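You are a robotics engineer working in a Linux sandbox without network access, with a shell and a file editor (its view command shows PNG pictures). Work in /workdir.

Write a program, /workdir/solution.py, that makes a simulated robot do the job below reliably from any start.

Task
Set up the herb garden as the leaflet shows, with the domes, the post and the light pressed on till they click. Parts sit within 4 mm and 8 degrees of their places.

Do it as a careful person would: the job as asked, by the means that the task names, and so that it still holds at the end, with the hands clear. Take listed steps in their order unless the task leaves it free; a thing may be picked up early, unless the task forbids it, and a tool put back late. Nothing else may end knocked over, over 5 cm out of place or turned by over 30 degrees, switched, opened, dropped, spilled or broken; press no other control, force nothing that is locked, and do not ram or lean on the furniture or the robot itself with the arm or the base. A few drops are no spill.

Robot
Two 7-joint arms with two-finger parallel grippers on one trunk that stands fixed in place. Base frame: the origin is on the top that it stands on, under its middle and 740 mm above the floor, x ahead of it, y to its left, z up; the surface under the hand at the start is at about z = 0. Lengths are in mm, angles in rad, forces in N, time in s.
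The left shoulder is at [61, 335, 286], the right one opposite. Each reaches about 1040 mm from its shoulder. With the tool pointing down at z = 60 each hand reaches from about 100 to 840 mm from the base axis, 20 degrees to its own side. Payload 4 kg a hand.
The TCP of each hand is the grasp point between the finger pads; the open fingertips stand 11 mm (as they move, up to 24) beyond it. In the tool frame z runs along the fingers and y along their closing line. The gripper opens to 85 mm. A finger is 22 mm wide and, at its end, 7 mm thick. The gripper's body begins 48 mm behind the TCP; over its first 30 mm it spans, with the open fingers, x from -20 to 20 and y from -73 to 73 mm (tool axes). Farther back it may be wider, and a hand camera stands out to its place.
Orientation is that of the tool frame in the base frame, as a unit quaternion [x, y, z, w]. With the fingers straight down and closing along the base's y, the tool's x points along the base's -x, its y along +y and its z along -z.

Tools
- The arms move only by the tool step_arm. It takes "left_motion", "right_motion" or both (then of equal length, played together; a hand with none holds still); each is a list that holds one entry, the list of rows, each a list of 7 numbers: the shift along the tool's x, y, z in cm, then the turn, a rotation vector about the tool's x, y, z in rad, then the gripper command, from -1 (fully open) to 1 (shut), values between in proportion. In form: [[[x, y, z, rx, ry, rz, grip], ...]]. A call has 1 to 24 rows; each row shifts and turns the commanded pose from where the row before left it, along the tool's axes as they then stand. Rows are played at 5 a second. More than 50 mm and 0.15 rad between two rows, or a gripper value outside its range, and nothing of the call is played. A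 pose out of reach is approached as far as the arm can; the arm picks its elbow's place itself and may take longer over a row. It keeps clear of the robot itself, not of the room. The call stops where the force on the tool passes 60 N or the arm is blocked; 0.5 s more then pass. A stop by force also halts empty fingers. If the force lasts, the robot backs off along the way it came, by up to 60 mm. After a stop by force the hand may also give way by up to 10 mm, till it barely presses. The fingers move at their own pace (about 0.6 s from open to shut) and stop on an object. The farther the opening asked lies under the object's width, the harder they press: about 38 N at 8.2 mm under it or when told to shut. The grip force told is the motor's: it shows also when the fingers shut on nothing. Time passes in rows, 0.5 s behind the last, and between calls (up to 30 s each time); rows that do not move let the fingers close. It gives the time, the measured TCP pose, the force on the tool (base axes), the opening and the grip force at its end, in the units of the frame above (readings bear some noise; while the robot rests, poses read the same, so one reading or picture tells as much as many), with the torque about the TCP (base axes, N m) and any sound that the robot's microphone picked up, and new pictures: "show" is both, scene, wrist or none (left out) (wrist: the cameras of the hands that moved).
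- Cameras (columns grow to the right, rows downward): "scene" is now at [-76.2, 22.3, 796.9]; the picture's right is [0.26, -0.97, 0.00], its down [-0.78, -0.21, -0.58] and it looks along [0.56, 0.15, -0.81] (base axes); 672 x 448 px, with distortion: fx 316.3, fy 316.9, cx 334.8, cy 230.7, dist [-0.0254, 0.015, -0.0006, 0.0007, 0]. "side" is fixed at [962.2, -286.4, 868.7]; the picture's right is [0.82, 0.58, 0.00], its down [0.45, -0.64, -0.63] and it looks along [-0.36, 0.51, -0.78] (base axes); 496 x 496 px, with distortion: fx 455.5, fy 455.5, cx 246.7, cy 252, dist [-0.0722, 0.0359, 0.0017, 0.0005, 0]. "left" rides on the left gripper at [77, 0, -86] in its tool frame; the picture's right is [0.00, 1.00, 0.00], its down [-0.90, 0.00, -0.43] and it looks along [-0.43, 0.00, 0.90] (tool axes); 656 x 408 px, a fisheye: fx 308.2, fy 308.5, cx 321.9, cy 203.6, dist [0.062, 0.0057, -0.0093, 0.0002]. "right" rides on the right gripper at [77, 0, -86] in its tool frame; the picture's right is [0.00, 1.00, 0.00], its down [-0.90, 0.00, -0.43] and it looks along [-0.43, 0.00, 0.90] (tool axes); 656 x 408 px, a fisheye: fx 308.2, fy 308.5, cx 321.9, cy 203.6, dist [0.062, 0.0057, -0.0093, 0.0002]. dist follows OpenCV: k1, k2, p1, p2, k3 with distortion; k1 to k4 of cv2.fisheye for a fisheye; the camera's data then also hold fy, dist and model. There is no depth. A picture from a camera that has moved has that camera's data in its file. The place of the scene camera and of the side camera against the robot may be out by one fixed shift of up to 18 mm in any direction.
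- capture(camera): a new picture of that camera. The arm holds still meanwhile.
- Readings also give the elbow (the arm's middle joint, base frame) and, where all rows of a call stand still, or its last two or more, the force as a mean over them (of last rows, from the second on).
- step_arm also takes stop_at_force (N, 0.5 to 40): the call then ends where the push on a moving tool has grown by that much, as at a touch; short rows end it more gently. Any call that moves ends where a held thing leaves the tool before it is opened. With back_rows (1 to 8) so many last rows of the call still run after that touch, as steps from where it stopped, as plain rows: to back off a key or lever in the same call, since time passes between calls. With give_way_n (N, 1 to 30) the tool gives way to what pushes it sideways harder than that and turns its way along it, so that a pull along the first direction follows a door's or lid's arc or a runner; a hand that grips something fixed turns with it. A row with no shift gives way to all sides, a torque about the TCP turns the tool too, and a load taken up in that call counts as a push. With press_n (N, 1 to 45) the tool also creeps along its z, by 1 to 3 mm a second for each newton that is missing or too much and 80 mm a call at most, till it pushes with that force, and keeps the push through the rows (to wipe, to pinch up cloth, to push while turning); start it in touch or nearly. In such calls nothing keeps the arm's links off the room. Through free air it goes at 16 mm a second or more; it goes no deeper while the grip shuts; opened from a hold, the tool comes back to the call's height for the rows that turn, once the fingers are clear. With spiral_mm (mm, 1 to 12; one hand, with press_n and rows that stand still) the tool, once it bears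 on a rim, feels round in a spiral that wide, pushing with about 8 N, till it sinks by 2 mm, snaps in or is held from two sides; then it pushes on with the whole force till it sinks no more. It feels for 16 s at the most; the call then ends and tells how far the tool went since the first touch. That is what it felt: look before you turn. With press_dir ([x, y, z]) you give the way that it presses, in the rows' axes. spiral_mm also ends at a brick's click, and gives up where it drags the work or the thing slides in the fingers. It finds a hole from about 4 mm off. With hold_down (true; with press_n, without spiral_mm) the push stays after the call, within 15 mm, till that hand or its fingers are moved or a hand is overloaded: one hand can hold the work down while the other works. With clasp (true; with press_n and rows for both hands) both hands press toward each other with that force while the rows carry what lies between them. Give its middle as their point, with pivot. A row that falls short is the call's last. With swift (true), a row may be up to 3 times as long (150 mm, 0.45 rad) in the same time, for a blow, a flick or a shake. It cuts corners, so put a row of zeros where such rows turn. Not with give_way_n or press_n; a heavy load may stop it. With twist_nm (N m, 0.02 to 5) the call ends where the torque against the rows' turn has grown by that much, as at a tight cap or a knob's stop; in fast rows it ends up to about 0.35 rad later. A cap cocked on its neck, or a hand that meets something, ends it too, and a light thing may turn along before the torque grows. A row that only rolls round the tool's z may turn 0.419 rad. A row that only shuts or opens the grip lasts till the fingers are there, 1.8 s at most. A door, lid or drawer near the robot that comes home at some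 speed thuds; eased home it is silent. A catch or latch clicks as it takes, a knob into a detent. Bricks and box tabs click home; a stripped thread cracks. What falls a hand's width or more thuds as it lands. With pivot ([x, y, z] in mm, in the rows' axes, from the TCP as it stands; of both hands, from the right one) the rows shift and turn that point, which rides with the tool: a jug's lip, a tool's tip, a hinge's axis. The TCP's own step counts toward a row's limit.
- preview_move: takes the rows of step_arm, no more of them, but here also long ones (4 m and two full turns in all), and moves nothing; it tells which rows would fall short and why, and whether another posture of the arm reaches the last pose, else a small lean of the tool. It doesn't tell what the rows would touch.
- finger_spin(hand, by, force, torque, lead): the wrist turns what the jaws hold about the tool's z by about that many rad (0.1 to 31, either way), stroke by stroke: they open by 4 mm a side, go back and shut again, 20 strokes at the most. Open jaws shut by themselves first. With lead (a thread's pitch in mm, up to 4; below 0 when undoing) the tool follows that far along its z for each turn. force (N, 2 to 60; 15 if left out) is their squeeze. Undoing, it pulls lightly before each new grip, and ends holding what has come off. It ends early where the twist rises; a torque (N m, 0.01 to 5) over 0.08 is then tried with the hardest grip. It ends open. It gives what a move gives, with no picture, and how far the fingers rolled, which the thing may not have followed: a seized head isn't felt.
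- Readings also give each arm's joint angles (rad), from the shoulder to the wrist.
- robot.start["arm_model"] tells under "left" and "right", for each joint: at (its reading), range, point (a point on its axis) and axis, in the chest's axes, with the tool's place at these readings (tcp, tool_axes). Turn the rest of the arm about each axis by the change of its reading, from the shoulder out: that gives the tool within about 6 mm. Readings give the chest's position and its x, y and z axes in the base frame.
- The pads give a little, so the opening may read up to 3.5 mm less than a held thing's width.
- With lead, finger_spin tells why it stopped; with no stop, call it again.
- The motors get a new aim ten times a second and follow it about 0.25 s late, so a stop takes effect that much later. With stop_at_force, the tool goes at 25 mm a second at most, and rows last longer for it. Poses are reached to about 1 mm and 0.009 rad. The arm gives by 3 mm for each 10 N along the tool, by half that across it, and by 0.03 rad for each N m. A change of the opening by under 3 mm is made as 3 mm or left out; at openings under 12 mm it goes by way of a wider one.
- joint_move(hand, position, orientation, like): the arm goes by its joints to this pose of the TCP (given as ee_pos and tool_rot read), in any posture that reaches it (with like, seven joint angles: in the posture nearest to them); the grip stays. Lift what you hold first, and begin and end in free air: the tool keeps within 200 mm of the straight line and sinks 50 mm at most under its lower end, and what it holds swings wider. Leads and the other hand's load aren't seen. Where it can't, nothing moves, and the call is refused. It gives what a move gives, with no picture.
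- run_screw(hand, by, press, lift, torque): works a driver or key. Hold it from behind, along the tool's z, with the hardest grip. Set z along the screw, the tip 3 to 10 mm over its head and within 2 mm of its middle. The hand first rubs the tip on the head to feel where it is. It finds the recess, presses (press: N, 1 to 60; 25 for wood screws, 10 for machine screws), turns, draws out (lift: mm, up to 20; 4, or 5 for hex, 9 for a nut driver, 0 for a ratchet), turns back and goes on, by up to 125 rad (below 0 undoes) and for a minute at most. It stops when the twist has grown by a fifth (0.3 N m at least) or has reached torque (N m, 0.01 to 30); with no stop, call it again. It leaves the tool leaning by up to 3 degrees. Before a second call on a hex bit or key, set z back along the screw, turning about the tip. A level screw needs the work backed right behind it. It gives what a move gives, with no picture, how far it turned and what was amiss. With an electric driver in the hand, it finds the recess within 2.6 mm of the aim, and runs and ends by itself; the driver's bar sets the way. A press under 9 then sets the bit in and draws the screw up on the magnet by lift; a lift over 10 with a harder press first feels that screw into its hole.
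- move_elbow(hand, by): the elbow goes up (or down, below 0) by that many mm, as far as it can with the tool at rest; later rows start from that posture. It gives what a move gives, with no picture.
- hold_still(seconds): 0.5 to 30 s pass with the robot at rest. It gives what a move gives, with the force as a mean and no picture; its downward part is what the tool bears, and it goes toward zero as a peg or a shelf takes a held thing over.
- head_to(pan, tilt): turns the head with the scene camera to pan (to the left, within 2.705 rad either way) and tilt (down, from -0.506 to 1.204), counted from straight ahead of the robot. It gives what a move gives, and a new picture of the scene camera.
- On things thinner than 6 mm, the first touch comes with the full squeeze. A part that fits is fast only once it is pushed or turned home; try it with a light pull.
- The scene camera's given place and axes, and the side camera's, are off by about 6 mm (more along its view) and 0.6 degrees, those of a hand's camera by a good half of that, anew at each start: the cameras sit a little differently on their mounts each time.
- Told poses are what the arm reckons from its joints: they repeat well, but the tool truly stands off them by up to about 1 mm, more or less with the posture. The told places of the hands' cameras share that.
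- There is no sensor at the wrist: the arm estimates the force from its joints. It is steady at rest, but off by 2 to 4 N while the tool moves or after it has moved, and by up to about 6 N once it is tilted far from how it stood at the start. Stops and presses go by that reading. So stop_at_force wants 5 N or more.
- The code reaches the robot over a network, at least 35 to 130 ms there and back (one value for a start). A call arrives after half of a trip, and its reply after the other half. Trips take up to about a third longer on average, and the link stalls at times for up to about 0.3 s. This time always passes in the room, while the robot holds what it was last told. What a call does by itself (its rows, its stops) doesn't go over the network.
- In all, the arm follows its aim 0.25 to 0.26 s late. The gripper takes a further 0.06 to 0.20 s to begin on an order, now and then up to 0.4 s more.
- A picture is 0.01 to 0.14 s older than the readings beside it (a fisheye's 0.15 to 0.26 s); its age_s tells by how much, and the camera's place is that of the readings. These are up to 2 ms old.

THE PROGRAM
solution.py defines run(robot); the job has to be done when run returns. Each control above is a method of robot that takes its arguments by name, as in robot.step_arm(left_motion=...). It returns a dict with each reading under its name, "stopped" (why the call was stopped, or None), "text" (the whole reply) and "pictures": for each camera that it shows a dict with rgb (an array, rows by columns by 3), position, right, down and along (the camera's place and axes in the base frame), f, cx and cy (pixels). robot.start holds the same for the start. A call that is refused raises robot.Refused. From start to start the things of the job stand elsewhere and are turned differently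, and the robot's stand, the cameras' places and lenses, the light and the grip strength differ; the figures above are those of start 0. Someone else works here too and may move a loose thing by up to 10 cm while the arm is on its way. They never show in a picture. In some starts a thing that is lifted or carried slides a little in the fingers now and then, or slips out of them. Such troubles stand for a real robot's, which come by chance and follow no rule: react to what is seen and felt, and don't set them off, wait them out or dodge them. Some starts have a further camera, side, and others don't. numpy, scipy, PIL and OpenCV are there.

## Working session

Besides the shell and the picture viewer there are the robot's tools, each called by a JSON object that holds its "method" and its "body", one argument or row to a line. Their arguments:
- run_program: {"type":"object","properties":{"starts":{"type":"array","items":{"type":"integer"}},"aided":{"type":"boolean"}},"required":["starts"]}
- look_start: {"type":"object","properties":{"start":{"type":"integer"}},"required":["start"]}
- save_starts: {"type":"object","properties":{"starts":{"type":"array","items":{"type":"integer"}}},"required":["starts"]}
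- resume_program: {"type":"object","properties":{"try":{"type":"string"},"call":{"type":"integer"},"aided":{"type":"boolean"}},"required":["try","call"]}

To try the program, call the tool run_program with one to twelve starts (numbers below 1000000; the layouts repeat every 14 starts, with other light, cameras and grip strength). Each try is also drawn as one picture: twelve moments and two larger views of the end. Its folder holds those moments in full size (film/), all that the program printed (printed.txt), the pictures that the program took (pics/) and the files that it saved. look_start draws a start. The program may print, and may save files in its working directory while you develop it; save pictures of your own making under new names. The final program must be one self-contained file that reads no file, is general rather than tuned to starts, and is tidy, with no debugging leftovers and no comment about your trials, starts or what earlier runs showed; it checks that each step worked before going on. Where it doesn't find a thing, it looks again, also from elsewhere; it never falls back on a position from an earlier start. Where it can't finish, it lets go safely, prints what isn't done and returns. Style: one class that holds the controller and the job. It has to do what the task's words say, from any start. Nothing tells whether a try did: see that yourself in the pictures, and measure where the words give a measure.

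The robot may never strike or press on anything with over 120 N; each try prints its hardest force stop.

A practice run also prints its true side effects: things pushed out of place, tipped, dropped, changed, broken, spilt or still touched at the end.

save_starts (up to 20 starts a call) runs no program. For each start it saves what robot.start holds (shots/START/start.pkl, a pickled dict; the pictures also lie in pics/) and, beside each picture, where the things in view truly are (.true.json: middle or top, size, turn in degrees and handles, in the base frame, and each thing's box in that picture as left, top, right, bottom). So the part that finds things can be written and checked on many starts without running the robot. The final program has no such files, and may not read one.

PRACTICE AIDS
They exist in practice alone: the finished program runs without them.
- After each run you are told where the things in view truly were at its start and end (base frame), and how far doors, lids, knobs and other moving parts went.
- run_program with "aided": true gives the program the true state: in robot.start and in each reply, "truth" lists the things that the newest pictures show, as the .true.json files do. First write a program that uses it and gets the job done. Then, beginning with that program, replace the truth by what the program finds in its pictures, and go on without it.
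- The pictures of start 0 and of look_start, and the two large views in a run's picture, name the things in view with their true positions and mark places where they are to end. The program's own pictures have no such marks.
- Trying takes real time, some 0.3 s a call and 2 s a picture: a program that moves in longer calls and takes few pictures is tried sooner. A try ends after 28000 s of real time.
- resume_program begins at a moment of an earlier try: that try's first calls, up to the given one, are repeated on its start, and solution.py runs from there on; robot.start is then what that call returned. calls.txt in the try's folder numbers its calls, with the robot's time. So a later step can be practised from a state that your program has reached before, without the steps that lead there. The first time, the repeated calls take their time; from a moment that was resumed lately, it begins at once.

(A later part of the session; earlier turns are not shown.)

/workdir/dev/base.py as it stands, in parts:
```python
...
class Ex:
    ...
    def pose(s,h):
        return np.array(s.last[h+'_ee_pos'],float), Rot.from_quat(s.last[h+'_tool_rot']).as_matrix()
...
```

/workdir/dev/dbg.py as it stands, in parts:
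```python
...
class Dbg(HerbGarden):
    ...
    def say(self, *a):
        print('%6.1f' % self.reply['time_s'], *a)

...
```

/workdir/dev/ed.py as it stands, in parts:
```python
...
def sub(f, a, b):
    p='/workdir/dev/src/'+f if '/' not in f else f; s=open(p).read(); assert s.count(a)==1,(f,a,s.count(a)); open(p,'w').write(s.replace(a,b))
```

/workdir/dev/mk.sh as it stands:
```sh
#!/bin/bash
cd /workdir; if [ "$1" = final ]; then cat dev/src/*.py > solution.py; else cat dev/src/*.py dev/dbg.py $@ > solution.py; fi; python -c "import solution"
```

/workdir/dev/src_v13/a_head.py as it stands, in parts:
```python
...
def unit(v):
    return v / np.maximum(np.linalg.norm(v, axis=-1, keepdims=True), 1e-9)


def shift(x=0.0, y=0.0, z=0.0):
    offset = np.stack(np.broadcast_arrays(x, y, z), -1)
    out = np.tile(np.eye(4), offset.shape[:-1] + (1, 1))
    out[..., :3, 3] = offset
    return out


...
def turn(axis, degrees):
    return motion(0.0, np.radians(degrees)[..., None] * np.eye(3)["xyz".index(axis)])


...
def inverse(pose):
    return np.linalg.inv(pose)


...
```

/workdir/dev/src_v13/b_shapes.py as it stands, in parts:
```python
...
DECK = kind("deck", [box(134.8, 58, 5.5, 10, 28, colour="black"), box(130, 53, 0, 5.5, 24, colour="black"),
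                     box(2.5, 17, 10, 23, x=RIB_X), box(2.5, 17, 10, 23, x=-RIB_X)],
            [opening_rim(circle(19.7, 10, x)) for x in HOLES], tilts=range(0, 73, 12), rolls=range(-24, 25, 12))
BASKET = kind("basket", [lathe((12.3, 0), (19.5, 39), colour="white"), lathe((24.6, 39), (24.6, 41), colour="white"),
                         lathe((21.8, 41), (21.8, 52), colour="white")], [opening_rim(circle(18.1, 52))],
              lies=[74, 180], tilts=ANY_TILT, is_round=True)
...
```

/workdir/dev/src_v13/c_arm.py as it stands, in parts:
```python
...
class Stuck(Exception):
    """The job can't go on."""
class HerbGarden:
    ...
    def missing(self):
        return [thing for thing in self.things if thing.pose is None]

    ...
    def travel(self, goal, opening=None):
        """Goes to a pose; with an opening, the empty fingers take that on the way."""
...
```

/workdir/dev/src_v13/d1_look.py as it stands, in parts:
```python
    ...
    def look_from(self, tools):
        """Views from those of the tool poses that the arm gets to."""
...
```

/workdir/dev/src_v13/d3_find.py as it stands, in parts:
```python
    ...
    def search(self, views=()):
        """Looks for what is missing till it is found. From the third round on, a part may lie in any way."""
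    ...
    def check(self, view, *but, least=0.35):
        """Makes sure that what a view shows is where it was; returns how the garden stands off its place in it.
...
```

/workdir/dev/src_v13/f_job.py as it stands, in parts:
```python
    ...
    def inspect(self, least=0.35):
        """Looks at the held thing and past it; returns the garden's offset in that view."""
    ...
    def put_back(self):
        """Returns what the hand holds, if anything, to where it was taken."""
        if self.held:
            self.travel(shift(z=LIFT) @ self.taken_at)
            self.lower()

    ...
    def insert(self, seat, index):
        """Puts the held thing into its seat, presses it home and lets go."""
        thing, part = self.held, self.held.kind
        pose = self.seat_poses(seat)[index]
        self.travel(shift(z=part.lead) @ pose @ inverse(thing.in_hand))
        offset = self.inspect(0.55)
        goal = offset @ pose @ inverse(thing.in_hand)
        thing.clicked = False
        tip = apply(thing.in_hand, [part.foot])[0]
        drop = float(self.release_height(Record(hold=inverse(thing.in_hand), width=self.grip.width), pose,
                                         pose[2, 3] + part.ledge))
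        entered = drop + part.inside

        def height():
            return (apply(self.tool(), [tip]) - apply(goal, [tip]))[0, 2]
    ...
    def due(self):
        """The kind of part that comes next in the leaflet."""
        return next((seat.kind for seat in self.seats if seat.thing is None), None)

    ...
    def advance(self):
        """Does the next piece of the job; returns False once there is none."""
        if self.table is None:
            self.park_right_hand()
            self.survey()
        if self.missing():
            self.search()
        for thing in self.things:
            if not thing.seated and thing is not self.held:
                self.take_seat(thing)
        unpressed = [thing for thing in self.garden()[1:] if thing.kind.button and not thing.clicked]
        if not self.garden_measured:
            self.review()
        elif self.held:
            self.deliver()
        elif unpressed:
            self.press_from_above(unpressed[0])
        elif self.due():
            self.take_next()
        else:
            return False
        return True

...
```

View /tmp/m.png

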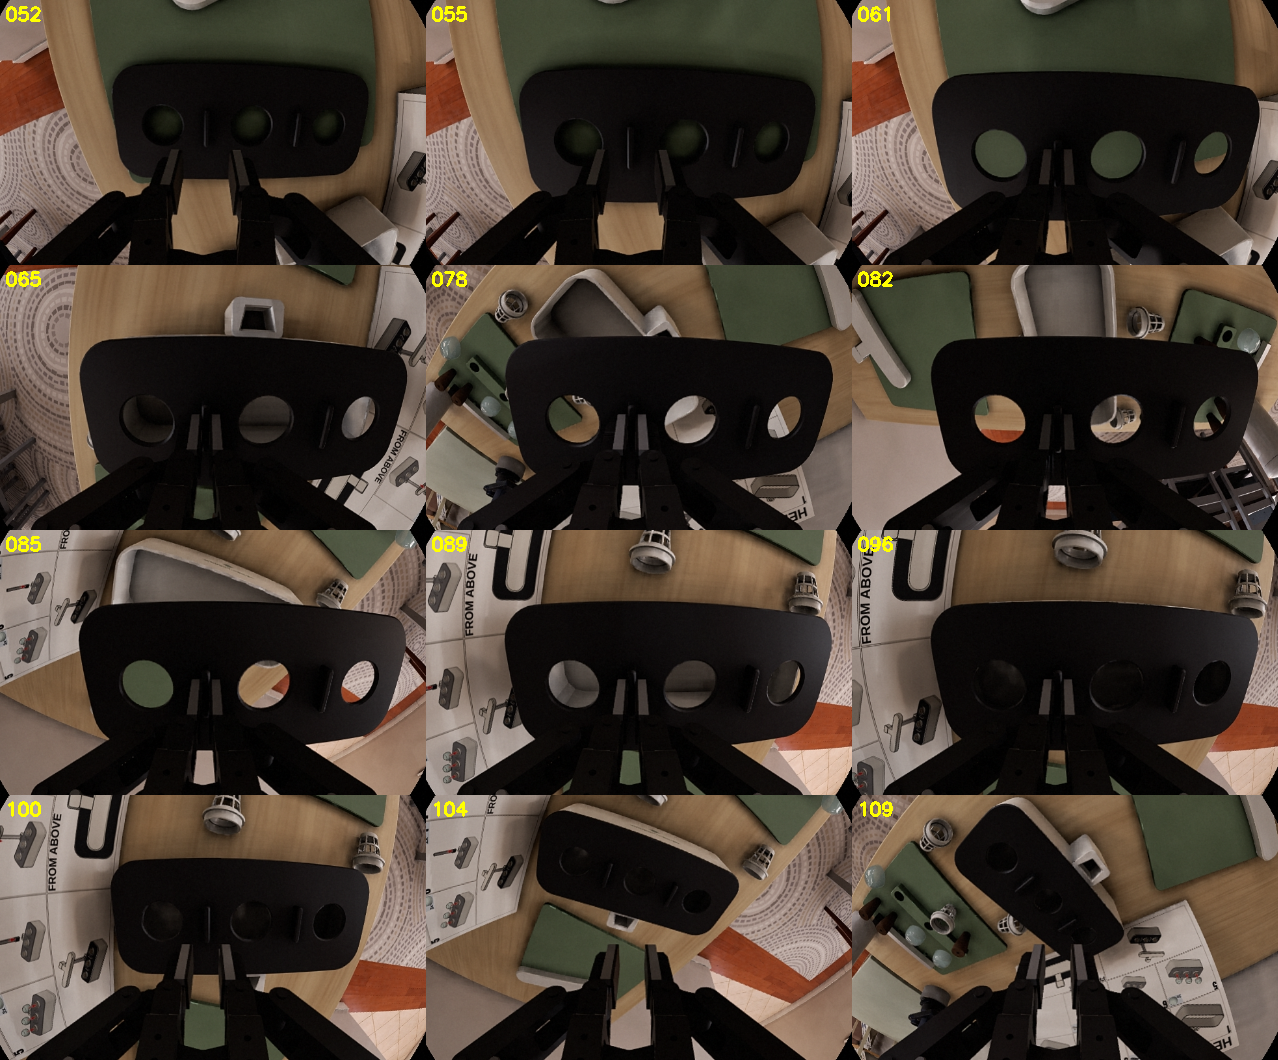

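```bash
cd /workdir && cat > /tmp/e.py <<'E'
exec(open('/workdir/dev/ed.py').read())
sub('f_job.py','''        self.travel(shift(z=part.lead) @ pose @ inverse(thing.in_hand))
        offset = self.inspect(0.55)
''','''        above = shift(z=part.lead) @ pose @ inverse(thing.in_hand)
        if part is DECK:  # from right above, it hides the tank
            short_of_it = shift(*-90 * unit(above[:2, 0]), 10) @ above
            self.check(self.look_from([short_of_it])[0], least=0.55)
        self.travel(above)
        offset = self.inspect(0.55)
''')
sub('f_job.py','''        if self.missing():
            self.search()
''','''        if self.missing():
            if self.held and self.held.kind is DECK:  # it hides most of the view
                self.put_back()
            self.search()
''')
E
python /tmp/e.py && dev/mk.sh && tail -12 dev/dbg.py
```

```text
MAXFAIL = 9


def run(robot):
    import sys
    pickle.dump({k: v for k, v in robot.start.items() if k != 'pictures'}, open('start.pkl', 'wb'))
    out = sys.stdout; sys.stdout = log = open('log.txt', 'w'); t0 = time.time()
    try: g = Dbg(robot); g.run()
    except Exception: traceback.print_exc(file=log)
    finally: sys.stdout = out; log.close()
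    L = open('log.txt').read().splitlines()
    print('\n'.join([l[:110] for l in L[:-1] if l.startswith(('Setback', 'Stopping'))][:8] + L[-1:]), '| sim %.0f real %.0f' % (g.reply['time_s'], time.time() - t0))
```

{"method": "run_program", "body": {
  "starts": [165,160,166,163],
  "aided": true
}}

```text
start 165: the program ran to its end; ended at 765 s after 497 calls; force stops 0; side effects: none; picture: runs/062_start165/film.png
truly, at the start (base frame, mm): herb garden tank middle [607.0, 170.0, 39.0], turned 87.0 degrees; grow deck middle [800.0, 183.0, 22.0], turned 86.0 degrees; grow basket middle [300.0, 376.0, 19.0], turned 139.0 degrees; peat plug middle [158.0, 323.0, 38.0], turned 15.0 degrees; grow basket middle [396.0, 220.0, 36.0], turned -14.0 degrees; peat plug middle [221.0, 174.0, 38.0], turned 26.0 degrees; grow basket middle [393.0, 139.0, 36.0], turned 78.0 degrees; peat plug middle [302.0, 103.0, 38.0], turned -179.0 degrees; grow dome middle [229.0, 281.0, 25.0], turned -179.0 degrees; grow dome middle [401.0, 348.0, 20.0], turned 24.0 degrees; grow dome middle [234.0, 101.0, 25.0], turned -179.0 degrees; lamp post middle [174.0, 190.0, 24.0], turned 1.0 degrees; grow light middle [1018.0, 181.0, 19.0], turned -28.0 degrees; herb garden leaflet middle [619.0, -96.0, 133.0], turned -176.0 degrees; herb garden parts board middle [278.0, 193.0, 12.0], turned -179.0 degrees
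truly, at the end (base frame, mm): herb garden tank middle [607.0, 170.0, 39.0], turned 87.0 degrees; grow deck middle [624.0, 169.0, 84.0], turned 87.0 degrees; grow basket middle [619.0, 83.0, 69.0], turned -65.0 degrees; peat plug middle [620.0, 82.0, 74.0], turned -127.0 degrees; grow basket middle [628.0, 254.0, 69.0], turned -64.0 degrees; peat plug middle [628.0, 253.0, 74.0], turned 121.0 degrees; grow basket middle [624.0, 170.0, 69.0], turned 41.0 degrees; peat plug middle [623.0, 170.0, 74.0], turned -160.0 degrees; grow dome middle [628.0, 254.0, 101.0], turned -82.0 degrees; grow dome middle [619.0, 83.0, 101.0], turned -91.0 degrees; grow dome middle [624.0, 170.0, 101.0], turned 139.0 degrees; lamp post middle [550.0, 173.0, 150.0], turned 88.0 degrees; grow light middle [592.0, 170.0, 242.0], turned 87.0 degrees; herb garden leaflet middle [619.0, -96.0, 133.0], turned -176.0 degrees
Setback: stopped in row 2 (left hand): the held thing left the tool; the commanded pose is now the measured on
The herb garden is set up. | sim 765 real 723

start 160: the program ran to its end; ended at 782 s after 504 calls; force stops 0; side effects: none; picture: runs/062_start160/film.png
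truly, at the start (base frame, mm): herb garden tank middle [586.0, 164.0, 39.0], turned -80.0 degrees; grow deck middle [791.0, 199.0, 22.0], turned 76.0 degrees; grow basket middle [453.0, 327.0, 19.0], turned 38.0 degrees; peat plug middle [212.0, 332.0, 38.0], turned -5.0 degrees; grow basket middle [364.0, 207.0, 36.0], turned 178.0 degrees; peat plug middle [218.0, 281.0, 38.0], turned 135.0 degrees; grow basket middle [456.0, 119.0, 20.0], turned -126.0 degrees; peat plug middle [343.0, 142.0, 38.0], turned -16.0 degrees; grow dome middle [275.0, 368.0, 22.0], turned -148.0 degrees; grow dome middle [225.0, 212.0, 25.0], turned 178.0 degrees; grow dome middle [222.0, 122.0, 25.0], turned 178.0 degrees; lamp post middle [167.0, 213.0, 24.0], turned -2.0 degrees; grow light middle [990.0, 143.0, 21.0], turned -74.0 degrees; herb garden leaflet middle [574.0, -103.0, 133.0], turned 179.0 degrees; herb garden parts board middle [270.0, 210.0, 12.0], turned 178.0 degrees
truly, at the end (base frame, mm): herb garden tank middle [586.0, 164.0, 39.0], turned -80.0 degrees; grow deck middle [570.0, 161.0, 84.0], turned 100.0 degrees; grow basket middle [555.0, 244.0, 69.0], turned -39.0 degrees; peat plug middle [584.0, 77.0, 74.0], turned 60.0 degrees; grow basket middle [570.0, 160.0, 69.0], turned 147.0 degrees; peat plug middle [555.0, 244.0, 74.0], turned 95.0 degrees; grow basket middle [585.0, 77.0, 69.0], turned -148.0 degrees; peat plug middle [569.0, 161.0, 74.0], turned 6.0 degrees; grow dome middle [585.0, 77.0, 101.0], turned 89.0 degrees; grow dome middle [570.0, 160.0, 101.0], turned 132.0 degrees; grow dome middle [555.0, 244.0, 101.0], turned 149.0 degrees; lamp post middle [642.0, 174.0, 150.0], turned -79.0 degrees; grow light middle [601.0, 166.0,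 242.0], turned -80.0 degrees; herb garden leaflet middle [574.0, -103.0, 133.0], turned 179.0 degrees
The herb garden is set up. | sim 782 real 730

start 166: the program ran to its end; ended at 730 s after 466 calls; force stops 0; side effects: none; picture: runs/062_start166/film.png
truly, at the start (base frame, mm): herb garden tank middle [575.0, 172.0, 39.0], turned -180.0 degrees; grow deck middle [807.0, 215.0, 22.0], turned -95.0 degrees; grow basket middle [360.0, 273.0, 36.0], turned 73.0 degrees; peat plug middle [435.0, 376.0, 12.0], turned 139.0 degrees; grow basket middle [369.0, 202.0, 36.0], turned -180.0 degrees; peat plug middle [297.0, 202.0, 38.0], turned -180.0 degrees; grow basket middle [393.0, 109.0, 36.0], turned -13.0 degrees; peat plug middle [297.0, 112.0, 38.0], turned -180.0 degrees; grow dome middle [248.0, 349.0, 25.0], turned 89.0 degrees; grow dome middle [160.0, 44.0, 21.0], turned -162.0 degrees; grow dome middle [229.0, 112.0, 25.0], turned -180.0 degrees; lamp post middle [171.0, 202.0, 24.0], turned 0.0 degrees; grow light middle [1024.0, 210.0, 21.0], turned -168.0 degrees; herb garden leaflet middle [599.0, -94.0, 133.0], turned -178.0 degrees; herb garden parts board middle [275.0, 202.0, 12.0], turned -180.0 degrees
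truly, at the end (base frame, mm): herb garden tank middle [575.0, 172.0, 39.0], turned 180.0 degrees; grow deck middle [575.0, 188.0, 84.0], turned 180.0 degrees; grow basket middle [490.0, 189.0, 69.0], turned 65.0 degrees; peat plug middle [661.0, 188.0, 74.0], turned 8.0 degrees; grow basket middle [575.0, 189.0, 69.0], turned -172.0 degrees; peat plug middle [490.0, 189.0, 74.0], turned -169.0 degrees; grow basket middle [661.0, 187.0, 69.0], turned 5.0 degrees; peat plug middle [575.0, 188.0, 74.0], turned -162.0 degrees; grow dome middle [490.0, 189.0, 101.0], turned 108.0 degrees; grow dome middle [661.0, 187.0, 101.0], turned -65.0 degrees; grow dome middle [575.0, 189.0, 101.0], turned -130.0 degrees; lamp post middle [574.0, 115.0, 150.0], turned 179.0 degrees; grow light middle [575.0, 157.0, 242.0], turned 179.0 degrees; herb garden leaflet middle [599.0, -94.0, 133.0], turned -178.0 degrees
Setback: the arm fell short of its pose
Setback: the arm fell short of its pose
The herb garden is set up. | sim 730 real 679

start 163: the program ran to its end; ended at 710 s after 460 calls; force stops 0; side effects: none; picture: runs/062_start163/film.png
truly, at the start (base frame, mm): herb garden tank middle [571.0, 224.0, 39.0], turned -55.0 degrees; grow deck middle [802.0, 230.0, 22.0], turned -92.0 degrees; grow basket middle [325.0, 310.0, 36.0], turned -65.0 degrees; peat plug middle [230.0, 282.0, 38.0], turned -177.0 degrees; grow basket middle [362.0, 196.0, 36.0], turned -180.0 degrees; peat plug middle [290.0, 195.0, 38.0], turned -180.0 degrees; grow basket middle [363.0, 106.0, 36.0], turned -180.0 degrees; peat plug middle [155.0, 59.0, 38.0], turned 43.0 degrees; grow dome middle [213.0, 359.0, 21.0], turned 127.0 degrees; grow dome middle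 [222.0, 195.0, 25.0], turned -180.0 degrees; grow dome middle [223.0, 105.0, 25.0], turned -180.0 degrees; lamp post middle [164.0, 194.0, 24.0], turned 0.0 degrees; grow light middle [1013.0, 240.0, 21.0], turned -99.0 degrees; herb garden leaflet middle [487.0, -90.0, 133.0], turned 175.0 degrees; herb garden parts board middle [268.0, 195.0, 12.0], turned -180.0 degrees
truly, at the end (base frame, mm): herb garden tank middle [571.0, 224.0, 39.0], turned -55.0 degrees; grow deck middle [558.0, 215.0, 84.0], turned -55.0 degrees; grow basket middle [558.0, 215.0, 69.0], turned -85.0 degrees; peat plug middle [508.0, 284.0, 74.0], turned 165.0 degrees; grow basket middle [607.0, 145.0, 69.0], turned 180.0 degrees; peat plug middle [558.0, 215.0, 74.0], turned -164.0 degrees; grow basket middle [509.0, 283.0, 69.0], turned -175.0 degrees; grow dome middle [509.0, 283.0, 101.0], turned 23.0 degrees; grow dome middle [558.0, 215.0, 101.0], turned 144.0 degrees; grow dome middle [607.0, 145.0, 101.0], turned 176.0 degrees; lamp post middle [618.0, 256.0, 150.0], turned -55.0 degrees; grow light middle [583.0, 232.0, 242.0], turned -55.0 degrees; herb garden leaflet middle [487.0, -90.0, 133.0], turned 175.0 degrees
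Setback: stopped in row 4 (left hand): the arm was blocked; the commanded pose is now the measured one
The herb garden is set up. | sim 710 real 668
```

```bash
cd /workdir && for s in 160 163 165 166; do grep -A3 "INSERT deck" runs/062_start$s/log.txt | cut -c1-170; done; grep -B3 -A3 "fell short" runs/062_start166/log.txt | cut -c1-200
cat > dev/inj_tank.py <<'E'

_fetch = Dbg.fetch
def fetch(self, thing, grip):
    _fetch(self, thing, grip)
    if thing.kind is DECK and not getattr(self, 'fooled', False):
        self.fooled = True
        rng = np.random.default_rng(int(abs(self.tank.pose[0, 3] * 1000)) % 100000)
        a = rng.uniform(0, 360); r = rng.choice([8, 15, 30, 60, 90]); c = self.tank.pose[:3, 3]
        self.say('FOOL', r, a)
        self.tank.pose = shift(r * np.cos(np.radians(a)), r * np.sin(np.radians(a))) @ self.tank.pose @ turn('z', rng.uniform(-4, 4))
Dbg.fetch = fetch
_next = Dbg.take_next
def take_next(self):
    if self.due() is BASKET: raise Stuck('deck done')
    _next(self)
Dbg.take_next = take_next
E
dev/mk.sh dev/inj_tank.py
```

```text
 105.0 INSERT deck 0 lean 8 head 10
 110.7   follow v15 True agree 0.63->0.63/39 moved [-0.1 -0.   0. ] 0.0 garden
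 113.5   in hand v16 agree 0.86/139 w 4.8 [-0.1 -0.1 -0. ] [ 0.4  0.  -0. ] deck at [571.  161.5 118.3] tilt 0.3 yaw -79.8 | err [-0.5  0.2  0.3] true tilt 0 yaw 100
 113.5   follow v16 True agree 0.67->0.68/72 moved [-0.1 -0.1 -0. ] 0.0 garden
 109.4 INSERT deck 0 lean 8 head 35
 115.0   follow v15 True agree 0.76->0.77/38 moved [-0.1 -0.2  0.2] 0.0 garden
 118.2   in hand v16 agree 0.85/118 w 4.8 [ 0.3 -0.1  0.1] [ 0.2  0.2 -0. ] deck at [557.  214.4 118.3] tilt 0.3 yaw -54.8 | err [-0.5 -0.5  0.2] true tilt 0 yaw -55
 118.2   follow v16 True agree 0.72->0.73/50 moved [ 0.1 -0.2  0.1] 0.1 garden
 112.0 INSERT deck 0 lean 8 head -3
 117.5   follow v15 True agree 0.56->0.58/37 moved [ 0.2 -0.   0.2] 0.0 garden
 120.7   in hand v16 agree 0.85/122 w 4.8 [-0.4  0.   0.4] [0.2 0.1 0. ] deck at [623.4 170.  118.7] tilt 0.7 yaw -93.0 | err [-0.9 -0.7  0.7] true tilt 1 yaw 87
 120.7   follow v16 True agree 0.58->0.58/37 moved [-0.2 -0.  -0. ] 0.1 garden
 110.8 INSERT deck 0 lean 8 head -90
 116.6   follow v15 True agree 0.70->0.75/41 moved [-0.1 -0.2  0.7] 0.0 garden
 119.1   in hand v16 agree 0.78/140 w 4.8 [-0.2 -0.   0.1] [-0.2  0.1 -0.1] deck at [575.6 190.6 118.5] tilt 0.1 yaw 179.9 | err [ 0.4 -0.1  1.4] true tilt 0 yaw 180
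 119.1   follow v16 True agree 0.80->0.86/85 moved [-0.7 -0.8 -0.1] 0.0 garden
 547.5   follow v91 True agree 0.72->0.74/90 moved [ 0.1 -0.6  0. ] 0.1 post at [172.1 203.2  23.7] tilt 89.7 yaw -0.0 | err [-0.1 -0.4 -0.3] true tilt 90 yaw 0
 555.7   in hand v92 agree 0.67/71 w 22.1 [0.6 0.2 0.7] [ 0.5 -0.7  0.1] post at [171.3 202.6  68.2] tilt 90.4 yaw -0.3 | err [ 0.1 -0.  -0.9] true tilt 90 yaw 0
 555.7 SETDOWN [281.3 -58.9   0. ] 124
Setback: the arm fell short of its pose
 569.1 SETDOWN [548.   51.3   0. ] 85
 581.0   in hand v93 agree 0.79/65 w 22.1 [-0.3 -0.1 -0.1] [ 0.8  0.1 -0.1] post at [547.7  51.  144.6] tilt 0.4 yaw 85.5 | err [ 0.4 -0.7 -1.5] true tilt 1 yaw 86
 584.7   in hand v94 agree 0.78/72 w 22.1 [0.  0.2 0.2] [-0.5 -0.   0.3] post at [548.   51.4 107.5] tilt 0.4 yaw 84.2 | err [ 0.8 -1.2 -1.5] true tilt 0 yaw 85
--
 593.3   follow v95 True agree 0.71->0.77/105 moved [-1.1 -0.9 -0. ] 2.1 post at [547.8  49.8  99.5] tilt 0.0 yaw 86.8 | err [ 0.6 -0.8 -0.6] true tilt 0 yaw 86
 593.3 choose 0.4s cost 0.7 
 593.3 FETCH post at [547.8  49.8  99.5] tilt 0.0 yaw 86.8 | err [ 0.6 -0.8 -0.6] true tilt 0 yaw 86 grip at [ -0.   -0.  199.1] lean 0 head -93 w 14.0
Setback: the arm fell short of its pose
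 606.4 choose 0.4s cost 5.6 
 606.4 FETCH post at [547.8  49.8  99.5] tilt 0.0 yaw 86.8 | err [ 0.6 -0.8 -0.6] true tilt 0 yaw 86 grip at [  5.5   0.  197.6] lean 30 head 87 w 14.0
 617.7   follow v96 True agree 0.78->0.79/64 moved [ 0.2 -0.7  0. ] 0.2 post at [547.9  49.2  99.5] tilt 0.0 yaw 86.7 | err [ 0.7 -1.4 -0.6] true tilt 0 yaw 86
```

{"method": "run_program", "body": {
  "starts": [0,1,3,4,7,11,12],
  "aided": true
}}

```text
start 0: the program ran to its end; ended at 213 s after 119 calls; force stops 0; side effects: none; picture: runs/063_start0/film.png
truly, at the start (base frame, mm): herb garden tank middle [552.0, 225.0, 39.0], turned -87.0 degrees; grow deck middle [743.0, 197.0, 22.0], turned -91.0 degrees; grow basket middle [229.0, 276.0, 36.0], turned 82.0 degrees; peat plug middle [422.0, 279.0, 12.0], turned 127.0 degrees; grow basket middle [357.0, 200.0, 36.0], turned 180.0 degrees; peat plug middle [394.0, 364.0, 28.0], turned 73.0 degrees; grow basket middle [373.0, 127.0, 36.0], turned 44.0 degrees; peat plug middle [284.0, 111.0, 38.0], turned 180.0 degrees; grow dome middle [285.0, 346.0, 25.0], turned 97.0 degrees; grow dome middle [217.0, 201.0, 25.0], turned 180.0 degrees; grow dome middle [216.0, 111.0, 25.0], turned 180.0 degrees; lamp post middle [159.0, 201.0, 24.0], turned 0.0 degrees; grow light middle [958.0, 198.0, 21.0], turned 4.0 degrees; herb garden leaflet middle [594.0, -105.0, 133.0], turned 172.0 degrees; herb garden parts board middle [263.0, 201.0, 12.0], turned 180.0 degrees
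truly, at the end (base frame, mm): herb garden tank middle [552.0, 225.0, 39.0], turned -87.0 degrees; grow deck middle [536.0, 224.0, 84.0], turned -86.0 degrees; grow basket middle [229.0, 276.0, 36.0], turned 82.0 degrees; peat plug middle [422.0, 279.0, 12.0], turned 127.0 degrees; grow basket middle [357.0, 200.0, 36.0], turned 180.0 degrees; peat plug middle [394.0, 364.0, 28.0], turned 73.0 degrees; grow basket middle [373.0, 127.0, 36.0], turned 44.0 degrees; peat plug middle [284.0, 111.0, 38.0], turned 180.0 degrees; grow dome middle [285.0, 346.0, 25.0], turned 97.0 degrees; grow dome middle [217.0, 201.0, 25.0], turned 180.0 degrees; grow dome middle [216.0, 111.0, 25.0], turned 180.0 degrees; lamp post middle [159.0, 201.0, 24.0], turned 0.0 degrees; grow light middle [958.0, 198.0, 21.0], turned 4.0 degrees; herb garden leaflet middle [594.0, -105.0, 133.0], turned 172.0 degrees
Setback: moved: tank
Stopping: deck done
Not done: basket, basket, basket, plug, plug, plug, dome, dome, dome, post, light | sim 213 real 302

start 1: the program ran to its end; ended at 215 s after 113 calls; force stops 0; side effects: none; picture: runs/063_start1/film.png
truly, at the start (base frame, mm): herb garden tank middle [561.0, 208.0, 39.0], turned 103.0 degrees; grow deck middle [806.0, 264.0, 22.0], turned -95.0 degrees; grow basket middle [394.0, 325.0, 36.0], turned -95.0 degrees; peat plug middle [292.0, 293.0, 38.0], turned 104.0 degrees; grow basket middle [406.0, 214.0, 36.0], turned -74.0 degrees; peat plug middle [323.0, 202.0, 38.0], turned 179.0 degrees; grow basket middle [393.0, 110.0, 36.0], turned 179.0 degrees; peat plug middle [321.0, 112.0, 38.0], turned 179.0 degrees; grow dome middle [303.0, 362.0, 22.0], turned 119.0 degrees; grow dome middle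 [255.0, 204.0, 25.0], turned 179.0 degrees; grow dome middle [253.0, 114.0, 25.0], turned 179.0 degrees; lamp post middle [197.0, 205.0, 24.0], turned -1.0 degrees; grow light middle [968.0, 175.0, 21.0], turned 82.0 degrees; herb garden leaflet middle [512.0, -104.0, 133.0], turned -173.0 degrees; herb garden parts board middle [301.0, 203.0, 12.0], turned 179.0 degrees
truly, at the end (base frame, mm): herb garden tank middle [561.0, 208.0, 39.0], turned 103.0 degrees; grow deck middle [577.0, 212.0, 84.0], turned -77.0 degrees; grow basket middle [394.0, 325.0, 36.0], turned -95.0 degrees; peat plug middle [292.0, 293.0, 38.0], turned 104.0 degrees; grow basket middle [406.0, 214.0, 36.0], turned -74.0 degrees; peat plug middle [323.0, 202.0, 38.0], turned 179.0 degrees; grow basket middle [393.0, 110.0, 36.0], turned 179.0 degrees; peat plug middle [321.0, 112.0, 38.0], turned 179.0 degrees; grow dome middle [303.0, 362.0, 22.0], turned 119.0 degrees; grow dome middle [255.0, 204.0, 25.0], turned 179.0 degrees; grow dome middle [253.0, 114.0, 25.0], turned 179.0 degrees; lamp post middle [197.0, 205.0, 24.0], turned -1.0 degrees; grow light middle [968.0, 175.0, 21.0], turned 82.0 degrees; herb garden leaflet middle [512.0, -104.0, 133.0], turned -173.0 degrees
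Setback: moved: tank
Stopping: deck done
Not done: basket, basket, basket, plug, plug, plug, dome, dome, dome, post, light | sim 215 real 297

start 3: the program ran to its end; ended at 301 s after 154 calls; force stops 0; side effects: none; picture: runs/063_start3/film.png
truly, at the start (base frame, mm): herb garden tank middle [574.0, 232.0, 39.0], turned 1.0 degrees; grow deck middle [809.0, 170.0, 22.0], turned -90.0 degrees; grow basket middle [378.0, 325.0, 36.0], turned 13.0 degrees; peat plug middle [224.0, 363.0, 28.0], turned -168.0 degrees; grow basket middle [369.0, 202.0, 36.0], turned -180.0 degrees; peat plug middle [317.0, 334.0, 38.0], turned 8.0 degrees; grow basket middle [441.0, 99.0, 19.0], turned 79.0 degrees; peat plug middle [164.0, 60.0, 38.0], turned 170.0 degrees; grow dome middle [229.0, 292.0, 25.0], turned -180.0 degrees; grow dome middle [229.0, 202.0, 25.0], turned -180.0 degrees; grow dome middle [229.0, 112.0, 25.0], turned -180.0 degrees; lamp post middle [171.0, 202.0, 24.0], turned 0.0 degrees; grow light middle [1029.0, 162.0, 20.0], turned 8.0 degrees; herb garden leaflet middle [583.0, -106.0, 133.0], turned 177.0 degrees; herb garden parts board middle [275.0, 202.0, 12.0], turned -180.0 degrees
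truly, at the end (base frame, mm): herb garden tank middle [574.0, 232.0, 39.0], turned 1.0 degrees; grow deck middle [574.0, 216.0, 84.0], turned -178.0 degrees; grow basket middle [378.0, 325.0, 36.0], turned 13.0 degrees; peat plug middle [224.0, 363.0, 28.0], turned -168.0 degrees; grow basket middle [369.0, 202.0, 36.0], turned -180.0 degrees; peat plug middle [317.0, 334.0, 38.0], turned 8.0 degrees; grow basket middle [441.0, 99.0, 19.0], turned 79.0 degrees; peat plug middle [164.0, 60.0, 38.0], turned 170.0 degrees; grow dome middle [229.0, 292.0, 25.0], turned -180.0 degrees; grow dome middle [229.0, 202.0, 25.0], turned -180.0 degrees; grow dome middle [229.0, 112.0, 25.0], turned -180.0 degrees; lamp post middle [171.0, 202.0, 24.0], turned 0.0 degrees; grow light middle [1029.0, 162.0, 20.0], turned 8.0 degrees; herb garden leaflet middle [583.0, -106.0, 133.0], turned 177.0 degrees
Setback: moved: tank
Setback: the deck slipped out
Stopping: deck done
Not done: basket, basket, basket, plug, plug, plug, dome, dome, dome, post, light | sim 301 real 420

start 4: the program ran to its end; ended at 213 s after 115 calls; force stops 0; side effects: none; picture: runs/063_start4/film.png
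truly, at the start (base frame, mm): herb garden tank middle [577.0, 220.0, 39.0], turned 77.0 degrees; grow deck middle [830.0, 183.0, 22.0], turned -93.0 degrees; grow basket middle [235.0, 127.0, 36.0], turned 26.0 degrees; peat plug middle [312.0, 283.0, 38.0], turned 175.0 degrees; grow basket middle [459.0, 189.0, 20.0], turned -75.0 degrees; peat plug middle [201.0, 345.0, 38.0], turned -169.0 degrees; grow basket middle [402.0, 104.0, 36.0], turned 171.0 degrees; peat plug middle [295.0, 104.0, 38.0], turned 175.0 degrees; grow dome middle [402.0, 348.0, 21.0], turned -63.0 degrees; grow dome middle [244.0, 214.0, 25.0], turned 33.0 degrees; grow dome middle [189.0, 46.0, 23.0], turned -32.0 degrees; lamp post middle [178.0, 205.0, 24.0], turned -5.0 degrees; grow light middle [983.0, 167.0, 21.0], turned -92.0 degrees; herb garden leaflet middle [522.0, -92.0, 133.0], turned 178.0 degrees; herb garden parts board middle [281.0, 195.0, 12.0], turned 175.0 degrees
truly, at the end (base frame, mm): herb garden tank middle [577.0, 220.0, 39.0], turned 77.0 degrees; grow deck middle [593.0, 216.0, 84.0], turned -103.0 degrees; grow basket middle [235.0, 127.0, 36.0], turned 26.0 degrees; peat plug middle [312.0, 283.0, 38.0], turned 175.0 degrees; grow basket middle [459.0, 189.0, 20.0], turned -75.0 degrees; peat plug middle [201.0, 345.0, 38.0], turned -169.0 degrees; grow basket middle [402.0, 104.0, 36.0], turned 171.0 degrees; peat plug middle [295.0, 104.0, 38.0], turned 175.0 degrees; grow dome middle [402.0, 348.0, 21.0], turned -63.0 degrees; grow dome middle [244.0, 214.0, 25.0], turned 33.0 degrees; grow dome middle [189.0, 46.0, 23.0], turned -32.0 degrees; lamp post middle [178.0, 205.0, 24.0], turned -5.0 degrees; grow light middle [983.0, 167.0, 21.0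], turned -92.0 degrees; herb garden leaflet middle [522.0, -92.0, 133.0], turned 178.0 degrees
Setback: moved: tank
Stopping: deck done
Not done: basket, basket, basket, plug, plug, plug, dome, dome, dome, post, light | sim 213 real 297

start 7: the program ran to its end; ended at 202 s after 114 calls; force stops 0; side effects: none; picture: runs/063_start7/film.png
truly, at the start (base frame, mm): herb garden tank middle [591.0, 218.0, 39.0], turned 99.0 degrees; grow deck middle [812.0, 189.0, 22.0], turned -78.0 degrees; grow basket middle [384.0, 300.0, 36.0], turned 100.0 degrees; peat plug middle [231.0, 289.0, 38.0], turned -8.0 degrees; grow basket middle [394.0, 222.0, 36.0], turned 141.0 degrees; peat plug middle [305.0, 197.0, 38.0], turned 175.0 degrees; grow basket middle [371.0, 145.0, 36.0], turned 170.0 degrees; peat plug middle [316.0, 362.0, 28.0], turned -108.0 degrees; grow dome middle [194.0, 365.0, 23.0], turned 137.0 degrees; grow dome middle [235.0, 176.0, 25.0], turned -77.0 degrees; grow dome middle [145.0, 59.0, 20.0], turned 104.0 degrees; lamp post middle [180.0, 209.0, 24.0], turned -5.0 degrees; grow light middle [1012.0, 204.0, 23.0], turned 132.0 degrees; herb garden leaflet middle [517.0, -100.0, 133.0], turned 178.0 degrees; herb garden parts board middle [283.0, 199.0, 12.0], turned 175.0 degrees
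truly, at the end (base frame, mm): herb garden tank middle [591.0, 218.0, 39.0], turned 99.0 degrees; grow deck middle [607.0, 220.0, 84.0], turned -81.0 degrees; grow basket middle [384.0, 300.0, 36.0], turned 100.0 degrees; peat plug middle [231.0, 289.0, 38.0], turned -8.0 degrees; grow basket middle [394.0, 222.0, 36.0], turned 141.0 degrees; peat plug middle [305.0, 197.0, 38.0], turned 175.0 degrees; grow basket middle [371.0, 145.0, 36.0], turned 170.0 degrees; peat plug middle [316.0, 362.0, 28.0], turned -108.0 degrees; grow dome middle [194.0, 365.0, 23.0], turned 137.0 degrees; grow dome middle [235.0, 176.0, 25.0], turned -77.0 degrees; grow dome middle [145.0, 59.0, 20.0], turned 104.0 degrees; lamp post middle [180.0, 209.0, 24.0], turned -5.0 degrees; grow light middle [1012.0, 204.0, 23.0], turned 132.0 degrees; herb garden leaflet middle [517.0, -100.0, 133.0], turned 178.0 degrees
Setback: moved: tank
Stopping: deck done
Not done: basket, basket, basket, plug, plug, plug, dome, dome, dome, post, light | sim 202 real 306

start 11: the program ran to its end; ended at 209 s after 114 calls; force stops 0; side effects: none; picture: runs/063_start11/film.png
truly, at the start (base frame, mm): herb garden tank middle [607.0, 170.0, 39.0], turned 87.0 degrees; grow deck middle [800.0, 183.0, 22.0], turned 86.0 degrees; grow basket middle [300.0, 376.0, 19.0], turned 139.0 degrees; peat plug middle [158.0, 323.0, 38.0], turned 15.0 degrees; grow basket middle [396.0, 220.0, 36.0], turned -14.0 degrees; peat plug middle [221.0, 174.0, 38.0], turned 26.0 degrees; grow basket middle [393.0, 139.0, 36.0], turned 78.0 degrees; peat plug middle [302.0, 103.0, 38.0], turned -179.0 degrees; grow dome middle [229.0, 282.0, 25.0], turned -179.0 degrees; grow dome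 middle [401.0, 348.0, 20.0], turned 24.0 degrees; grow dome middle [234.0, 102.0, 25.0], turned -179.0 degrees; lamp post middle [173.0, 190.0, 24.0], turned 1.0 degrees; grow light middle [1018.0, 182.0, 19.0], turned -28.0 degrees; herb garden leaflet middle [619.0, -95.0, 133.0], turned -176.0 degrees; herb garden parts board middle [277.0, 193.0, 12.0], turned -179.0 degrees
truly, at the end (base frame, mm): herb garden tank middle [607.0, 170.0, 39.0], turned 87.0 degrees; grow deck middle [623.0, 169.0, 84.0], turned 87.0 degrees; grow basket middle [300.0, 376.0, 19.0], turned 139.0 degrees; peat plug middle [158.0, 323.0, 38.0], turned 15.0 degrees; grow basket middle [396.0, 220.0, 36.0], turned -14.0 degrees; peat plug middle [221.0, 174.0, 38.0], turned 26.0 degrees; grow basket middle [393.0, 139.0, 36.0], turned 78.0 degrees; peat plug middle [302.0, 103.0, 38.0], turned -179.0 degrees; grow dome middle [229.0, 282.0, 25.0], turned -179.0 degrees; grow dome middle [401.0, 348.0, 20.0], turned 24.0 degrees; grow dome middle [234.0, 102.0, 25.0], turned -179.0 degrees; lamp post middle [173.0, 190.0, 24.0], turned 1.0 degrees; grow light middle [1018.0, 182.0, 19.0], turned -28.0 degrees; herb garden leaflet middle [619.0, -95.0, 133.0], turned -176.0 degrees
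Setback: moved: tank
Stopping: deck done
Not done: basket, basket, basket, plug, plug, plug, dome, dome, dome, post, light | sim 209 real 296

start 12: the program ran to its end; ended at 272 s after 137 calls; force stops 0; side effects: none; picture: runs/063_start12/film.png
truly, at the start (base frame, mm): herb garden tank middle [575.0, 172.0, 39.0], turned -180.0 degrees; grow deck middle [807.0, 215.0, 22.0], turned -95.0 degrees; grow basket middle [360.0, 273.0, 36.0], turned 73.0 degrees; peat plug middle [435.0, 376.0, 12.0], turned 139.0 degrees; grow basket middle [369.0, 202.0, 36.0], turned -180.0 degrees; peat plug middle [297.0, 202.0, 38.0], turned -180.0 degrees; grow basket middle [393.0, 109.0, 36.0], turned -13.0 degrees; peat plug middle [297.0, 112.0, 38.0], turned -180.0 degrees; grow dome middle [248.0, 349.0, 25.0], turned 89.0 degrees; grow dome middle [160.0, 44.0, 21.0], turned -162.0 degrees; grow dome middle [229.0, 112.0, 25.0], turned -180.0 degrees; lamp post middle [171.0, 202.0, 24.0], turned 0.0 degrees; grow light middle [1024.0, 210.0, 21.0], turned -168.0 degrees; herb garden leaflet middle [599.0, -94.0, 133.0], turned -178.0 degrees; herb garden parts board middle [275.0, 202.0, 12.0], turned -180.0 degrees
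truly, at the end (base frame, mm): herb garden tank middle [555.0, 173.0, 39.0], turned -179.0 degrees; grow deck middle [554.0, 190.0, 84.0], turned 1.0 degrees; grow basket middle [360.0, 273.0, 36.0], turned 73.0 degrees; peat plug middle [435.0, 376.0, 12.0], turned 139.0 degrees; grow basket middle [369.0, 202.0, 36.0], turned -180.0 degrees; peat plug middle [297.0, 202.0, 38.0], turned -180.0 degrees; grow basket middle [393.0, 109.0, 36.0], turned -13.0 degrees; peat plug middle [297.0, 112.0, 38.0], turned -180.0 degrees; grow dome middle [248.0, 349.0, 25.0], turned 89.0 degrees; grow dome middle [160.0, 44.0, 21.0], turned -162.0 degrees; grow dome middle [229.0, 112.0, 25.0], turned -180.0 degrees; lamp post middle [171.0, 202.0, 24.0], turned 0.0 degrees; grow light middle [1024.0, 210.0, 21.0], turned -168.0 degrees; herb garden leaflet middle [599.0, -94.0, 133.0], turned -178.0 degrees
Setback: the deck slipped out
Setback: moved: tank
Stopping: deck done
Not done: basket, basket, basket, plug, plug, plug, dome, dome, dome, post, light | sim 272 real 389
```

```bash
cd /workdir && for s in 0 1 3 4 7 11; do echo == $s; grep -A12 "FOOL" runs/063_start$s/log.txt | grep "FOOL\|garden\|Setback" | head -3 | cut -c1-120;  grep -A4 "INSERT deck" runs/063_start$s/log.txt | tail -4 | grep garden | cut -c1-100; done; sed -n '/FOOL/,$p' runs/063_start12/log.txt | cut -c1-190 | head -50
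```

```text
== 0
 107.7 FOOL 15 105.5397279779385
 112.3   follow v15 False agree 0.22->0.22/41 moved [0. 0. 0.] 0.0 garden
Setback: moved: tank
 172.4   follow v23 True agree 0.57->0.55/38 moved [-0.1  0.   0.2] 0.0 garden
 174.9   follow v24 True agree 0.74->0.75/109 moved [-0.  -0.5  0.2] 0.0 garden
== 1
 110.8 FOOL 15 63.48770450560742
 115.9   follow v15 False agree 0.25->0.25/36 moved [0. 0. 0.] 0.0 garden
Setback: moved: tank
 177.9   follow v23 True agree 0.64->0.66/36 moved [-0.5  0.3 -0.5] 0.0 garden
 181.0   follow v24 None agree 0.00->0.00/0 moved [0. 0. 0.] 0.0 garden
== 3
 109.7 FOOL 60 215.85407920472386
 115.5   follow v15 False agree 0.25->0.25/38 moved [0. 0. 0.] 0.0 garden
Setback: moved: tank
 263.2   follow v32 True agree 0.79->0.79/37 moved [-0.2  0.2 -0.1] 0.0 garden
 265.7   follow v33 True agree 0.63->0.63/34 moved [ 0.  -0.6 -0. ] 0.0 garden
== 4
 109.3 FOOL 30 7.944785831438765
 114.1   follow v15 False agree 0.12->0.12/78 moved [0. 0. 0.] 0.0 garden
Setback: moved: tank
 174.5   follow v23 True agree 0.69->0.68/68 moved [-0.8 -0.1  0.5] 0.0 garden
 177.2   follow v24 None agree 0.00->0.00/0 moved [0. 0. 0.] 0.0 garden
== 7
 107.9 FOOL 90 18.996215340695862
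 112.8   follow v15 False agree 0.22->0.22/40 moved [0. 0. 0.] 0.0 garden
Setback: moved: tank
 168.0   follow v23 True agree 0.62->0.62/55 moved [-0.2 -0.2  0.2] 0.0 garden
 170.9   follow v24 None agree 0.00->0.00/0 moved [0. 0. 0.] 0.0 garden
== 11
 112.5 FOOL 30 203.37634811542816
 117.5   follow v15 False agree 0.20->0.20/38 moved [0. 0. 0.] 0.0 garden
Setback: moved: tank
 176.1   follow v23 True agree 0.60->0.61/40 moved [ 0.1 -0.2  0.2] 0.0 garden
 178.6   follow v24 True agree 0.89->0.90/66 moved [ 0.5 -0.  -0. ] 0.0 garden
 117.0 FOOL 90 193.84605203889384
 117.0 INSERT deck 0 lean 8 head -93
 119.6      {} off [183.7  53.5  45.6] F [ 0.7  0.3 -0.8] w 0.0 stopped in row 7 (left hand): the held thing left the tool; the commanded pose is now the  
 122.6   follow v15 None agree 0.19->0.19/10 moved [0. 0. 0.] 0.0 garden
Setback: the deck slipped out
 152.5   follow v20 False agree 0.20->0.20/501 moved [0. 0. 0.] 0.0 deck at [486.1 166.5  83.6] tilt 0.0 yaw 177.2 | err [-269.4  -59.5   61.5] true tilt 0 yaw -94
 152.5   follow v20 False agree 0.20->0.20/498 moved [0. 0. 0.] 0.0 deck at [486.7 166.4 117.8] tilt 0.5 yaw -2.9 | err [-268.8  -59.7   95.7] true tilt 0 yaw -94
 152.5 find_missing 4 views up to v20 True ['deck at [754.8 224.6  21.5] tilt 0.0 yaw -94.5 | err [-0.7 -1.4 -0.6] true tilt 0 yaw -94']
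 152.5 choose 0.1s cost 0.7 
 152.5 FETCH deck at [754.8 224.6  21.5] tilt 0.0 yaw -94.5 | err [-0.7 -1.4 -0.6] true tilt 0 yaw -94 grip at [43.  0. 37.] lean 0 head -5 w 5.0
 185.7   follow v21 False agree 0.16->0.16/24 moved [0. 0. 0.] 0.0 garden
Setback: moved: tank
 217.0   follow v25 False agree 0.18->0.18/605 moved [0. 0. 0.] 0.0 tank at [485.4 150.5  39.1] tilt 0.0 yaw 177.2 | err [-68.1 -22.5   0. ] true tilt 0 yaw -179
 217.0 find_missing 4 views up to v25 True ['tank at [552.8 173.   39. ] tilt 0.0 yaw -179.6 | err [-0.7 -0.  -0. ] true tilt 0 yaw -179']
 217.0 choose 0.1s cost 1.0 
 217.0 FETCH deck at [754.8 224.6  21.5] tilt 0.0 yaw -94.5 | err [-0.7 -1.4 -0.6] true tilt 0 yaw -94 grip at [-43.   0.  37.] lean 0 head -5 w 5.0
 222.6   follow v26 True agree 0.65->0.72/146 moved [ 0.4  0.5 -0. ] 1.0 deck at [755.2 225.1  21.5] tilt 0.1 yaw -93.5 | err [-0.3 -1.  -0.6] true tilt 0 yaw -94
 225.7   follow v27 True agree 0.75->0.76/140 moved [0.4 0.3 0.2] 0.2 deck at [755.6 225.5  21.6] tilt 0.3 yaw -93.4 | err [ 0.1 -0.6 -0.4] true tilt 0 yaw -94
 231.1   in hand v28 agree 0.84/141 w 4.8 [-0.3 -0.  -0.3] [ 0.3 -0.3 -0. ] deck at [755.9 225.6  66.4] tilt 0.1 yaw -93.4 | err [ 0.4 -0.4  0.4] true tilt 0 yaw -93
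 231.1 INSERT deck 0 lean 0 head 90
 238.0   follow v29 True agree 0.76->0.77/36 moved [ 0.3 -0.   0.4] 0.0 garden
 241.9   in hand v30 agree 0.85/140 w 4.8 [-1.5 -0.  -0. ] [ 0.2  0.6 -0.6] deck at [551.8 188.2 119. ] tilt 0.9 yaw 1.2 | err [ 0.3 -0.8 -0. ] true tilt 1 yaw 1
 241.9   follow v30 True agree 0.80->0.80/92 moved [0.2 0.  0.1] 0.1 garden
 244.8      {'stop_at_force': 7} off [ 0.4 -0.5  0.6] F [ 2.  -1.6  0.6] w 5.1 stopped in row 4 (left hand): the force on the tool changed by as much as was asked; the c 
 246.1      {'press_n': 3} off [ 0.5 -0.6  0.6] F [ 0.6 -2.5  1.7] w 5.1  
 247.2   follow v31 True agree 0.87->0.88/76 moved [ 0.1 -0.2  0.1] 0.1 garden
 251.1   follow v32 True agree 0.84->0.85/64 moved [0.1 0.  0.1] 0.1 garden
 251.1   follow v32 True agree 0.83->0.84/145 moved [ 0.3  0.1 -0.4] 0.6 deck at [553.1 189.1  83.2] tilt 0.6 yaw 0.5 | err [ 0.6 -1.  -0.8] true tilt 0 yaw 1
 268.1   follow v35 True agree 0.78->0.78/561 moved [-0.2 -0.3 -0. ] 0.2 tank at [552.6 172.7  39. ] tilt 0.0 yaw -179.4 | err [-0.9 -0.3 -0.1] true tilt 0 yaw -179
 268.1 garden tank 0.73/199 deck 0.80/362
Stopping: deck done
Not done: basket, basket, basket, plug, plug, plug, dome, dome, dome, post, light
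```

```bash
cd /workdir && for f in runs/04[0-9]*/log.txt runs/05*/log.txt; do grep -m1 -A2 "INSERT deck" $f | grep "follow" | sed "s|^|$(basename $(dirname $f)) |" | awk '{print $1,$5,$7}'; done | sort -t'>' -k2 | head -14
```

```text
040_start101 None 0.00->0.00/0
040_start111 None 0.00->0.00/0
040_start114 None 0.00->0.00/0
046_start116 None 0.00->0.00/0
047_start125 None 0.00->0.00/0
047_start128 None 0.00->0.00/0
047_start130 None 0.00->0.00/0
049_start139 None 0.00->0.00/0
049_start142 None 0.00->0.00/0
049_start144 None 0.00->0.00/0
051_start153 None 0.00->0.00/0
052_start142 None 0.00->0.00/0
052_start144 None 0.00->0.00/0
048_start133 True 0.57->0.58/41
```

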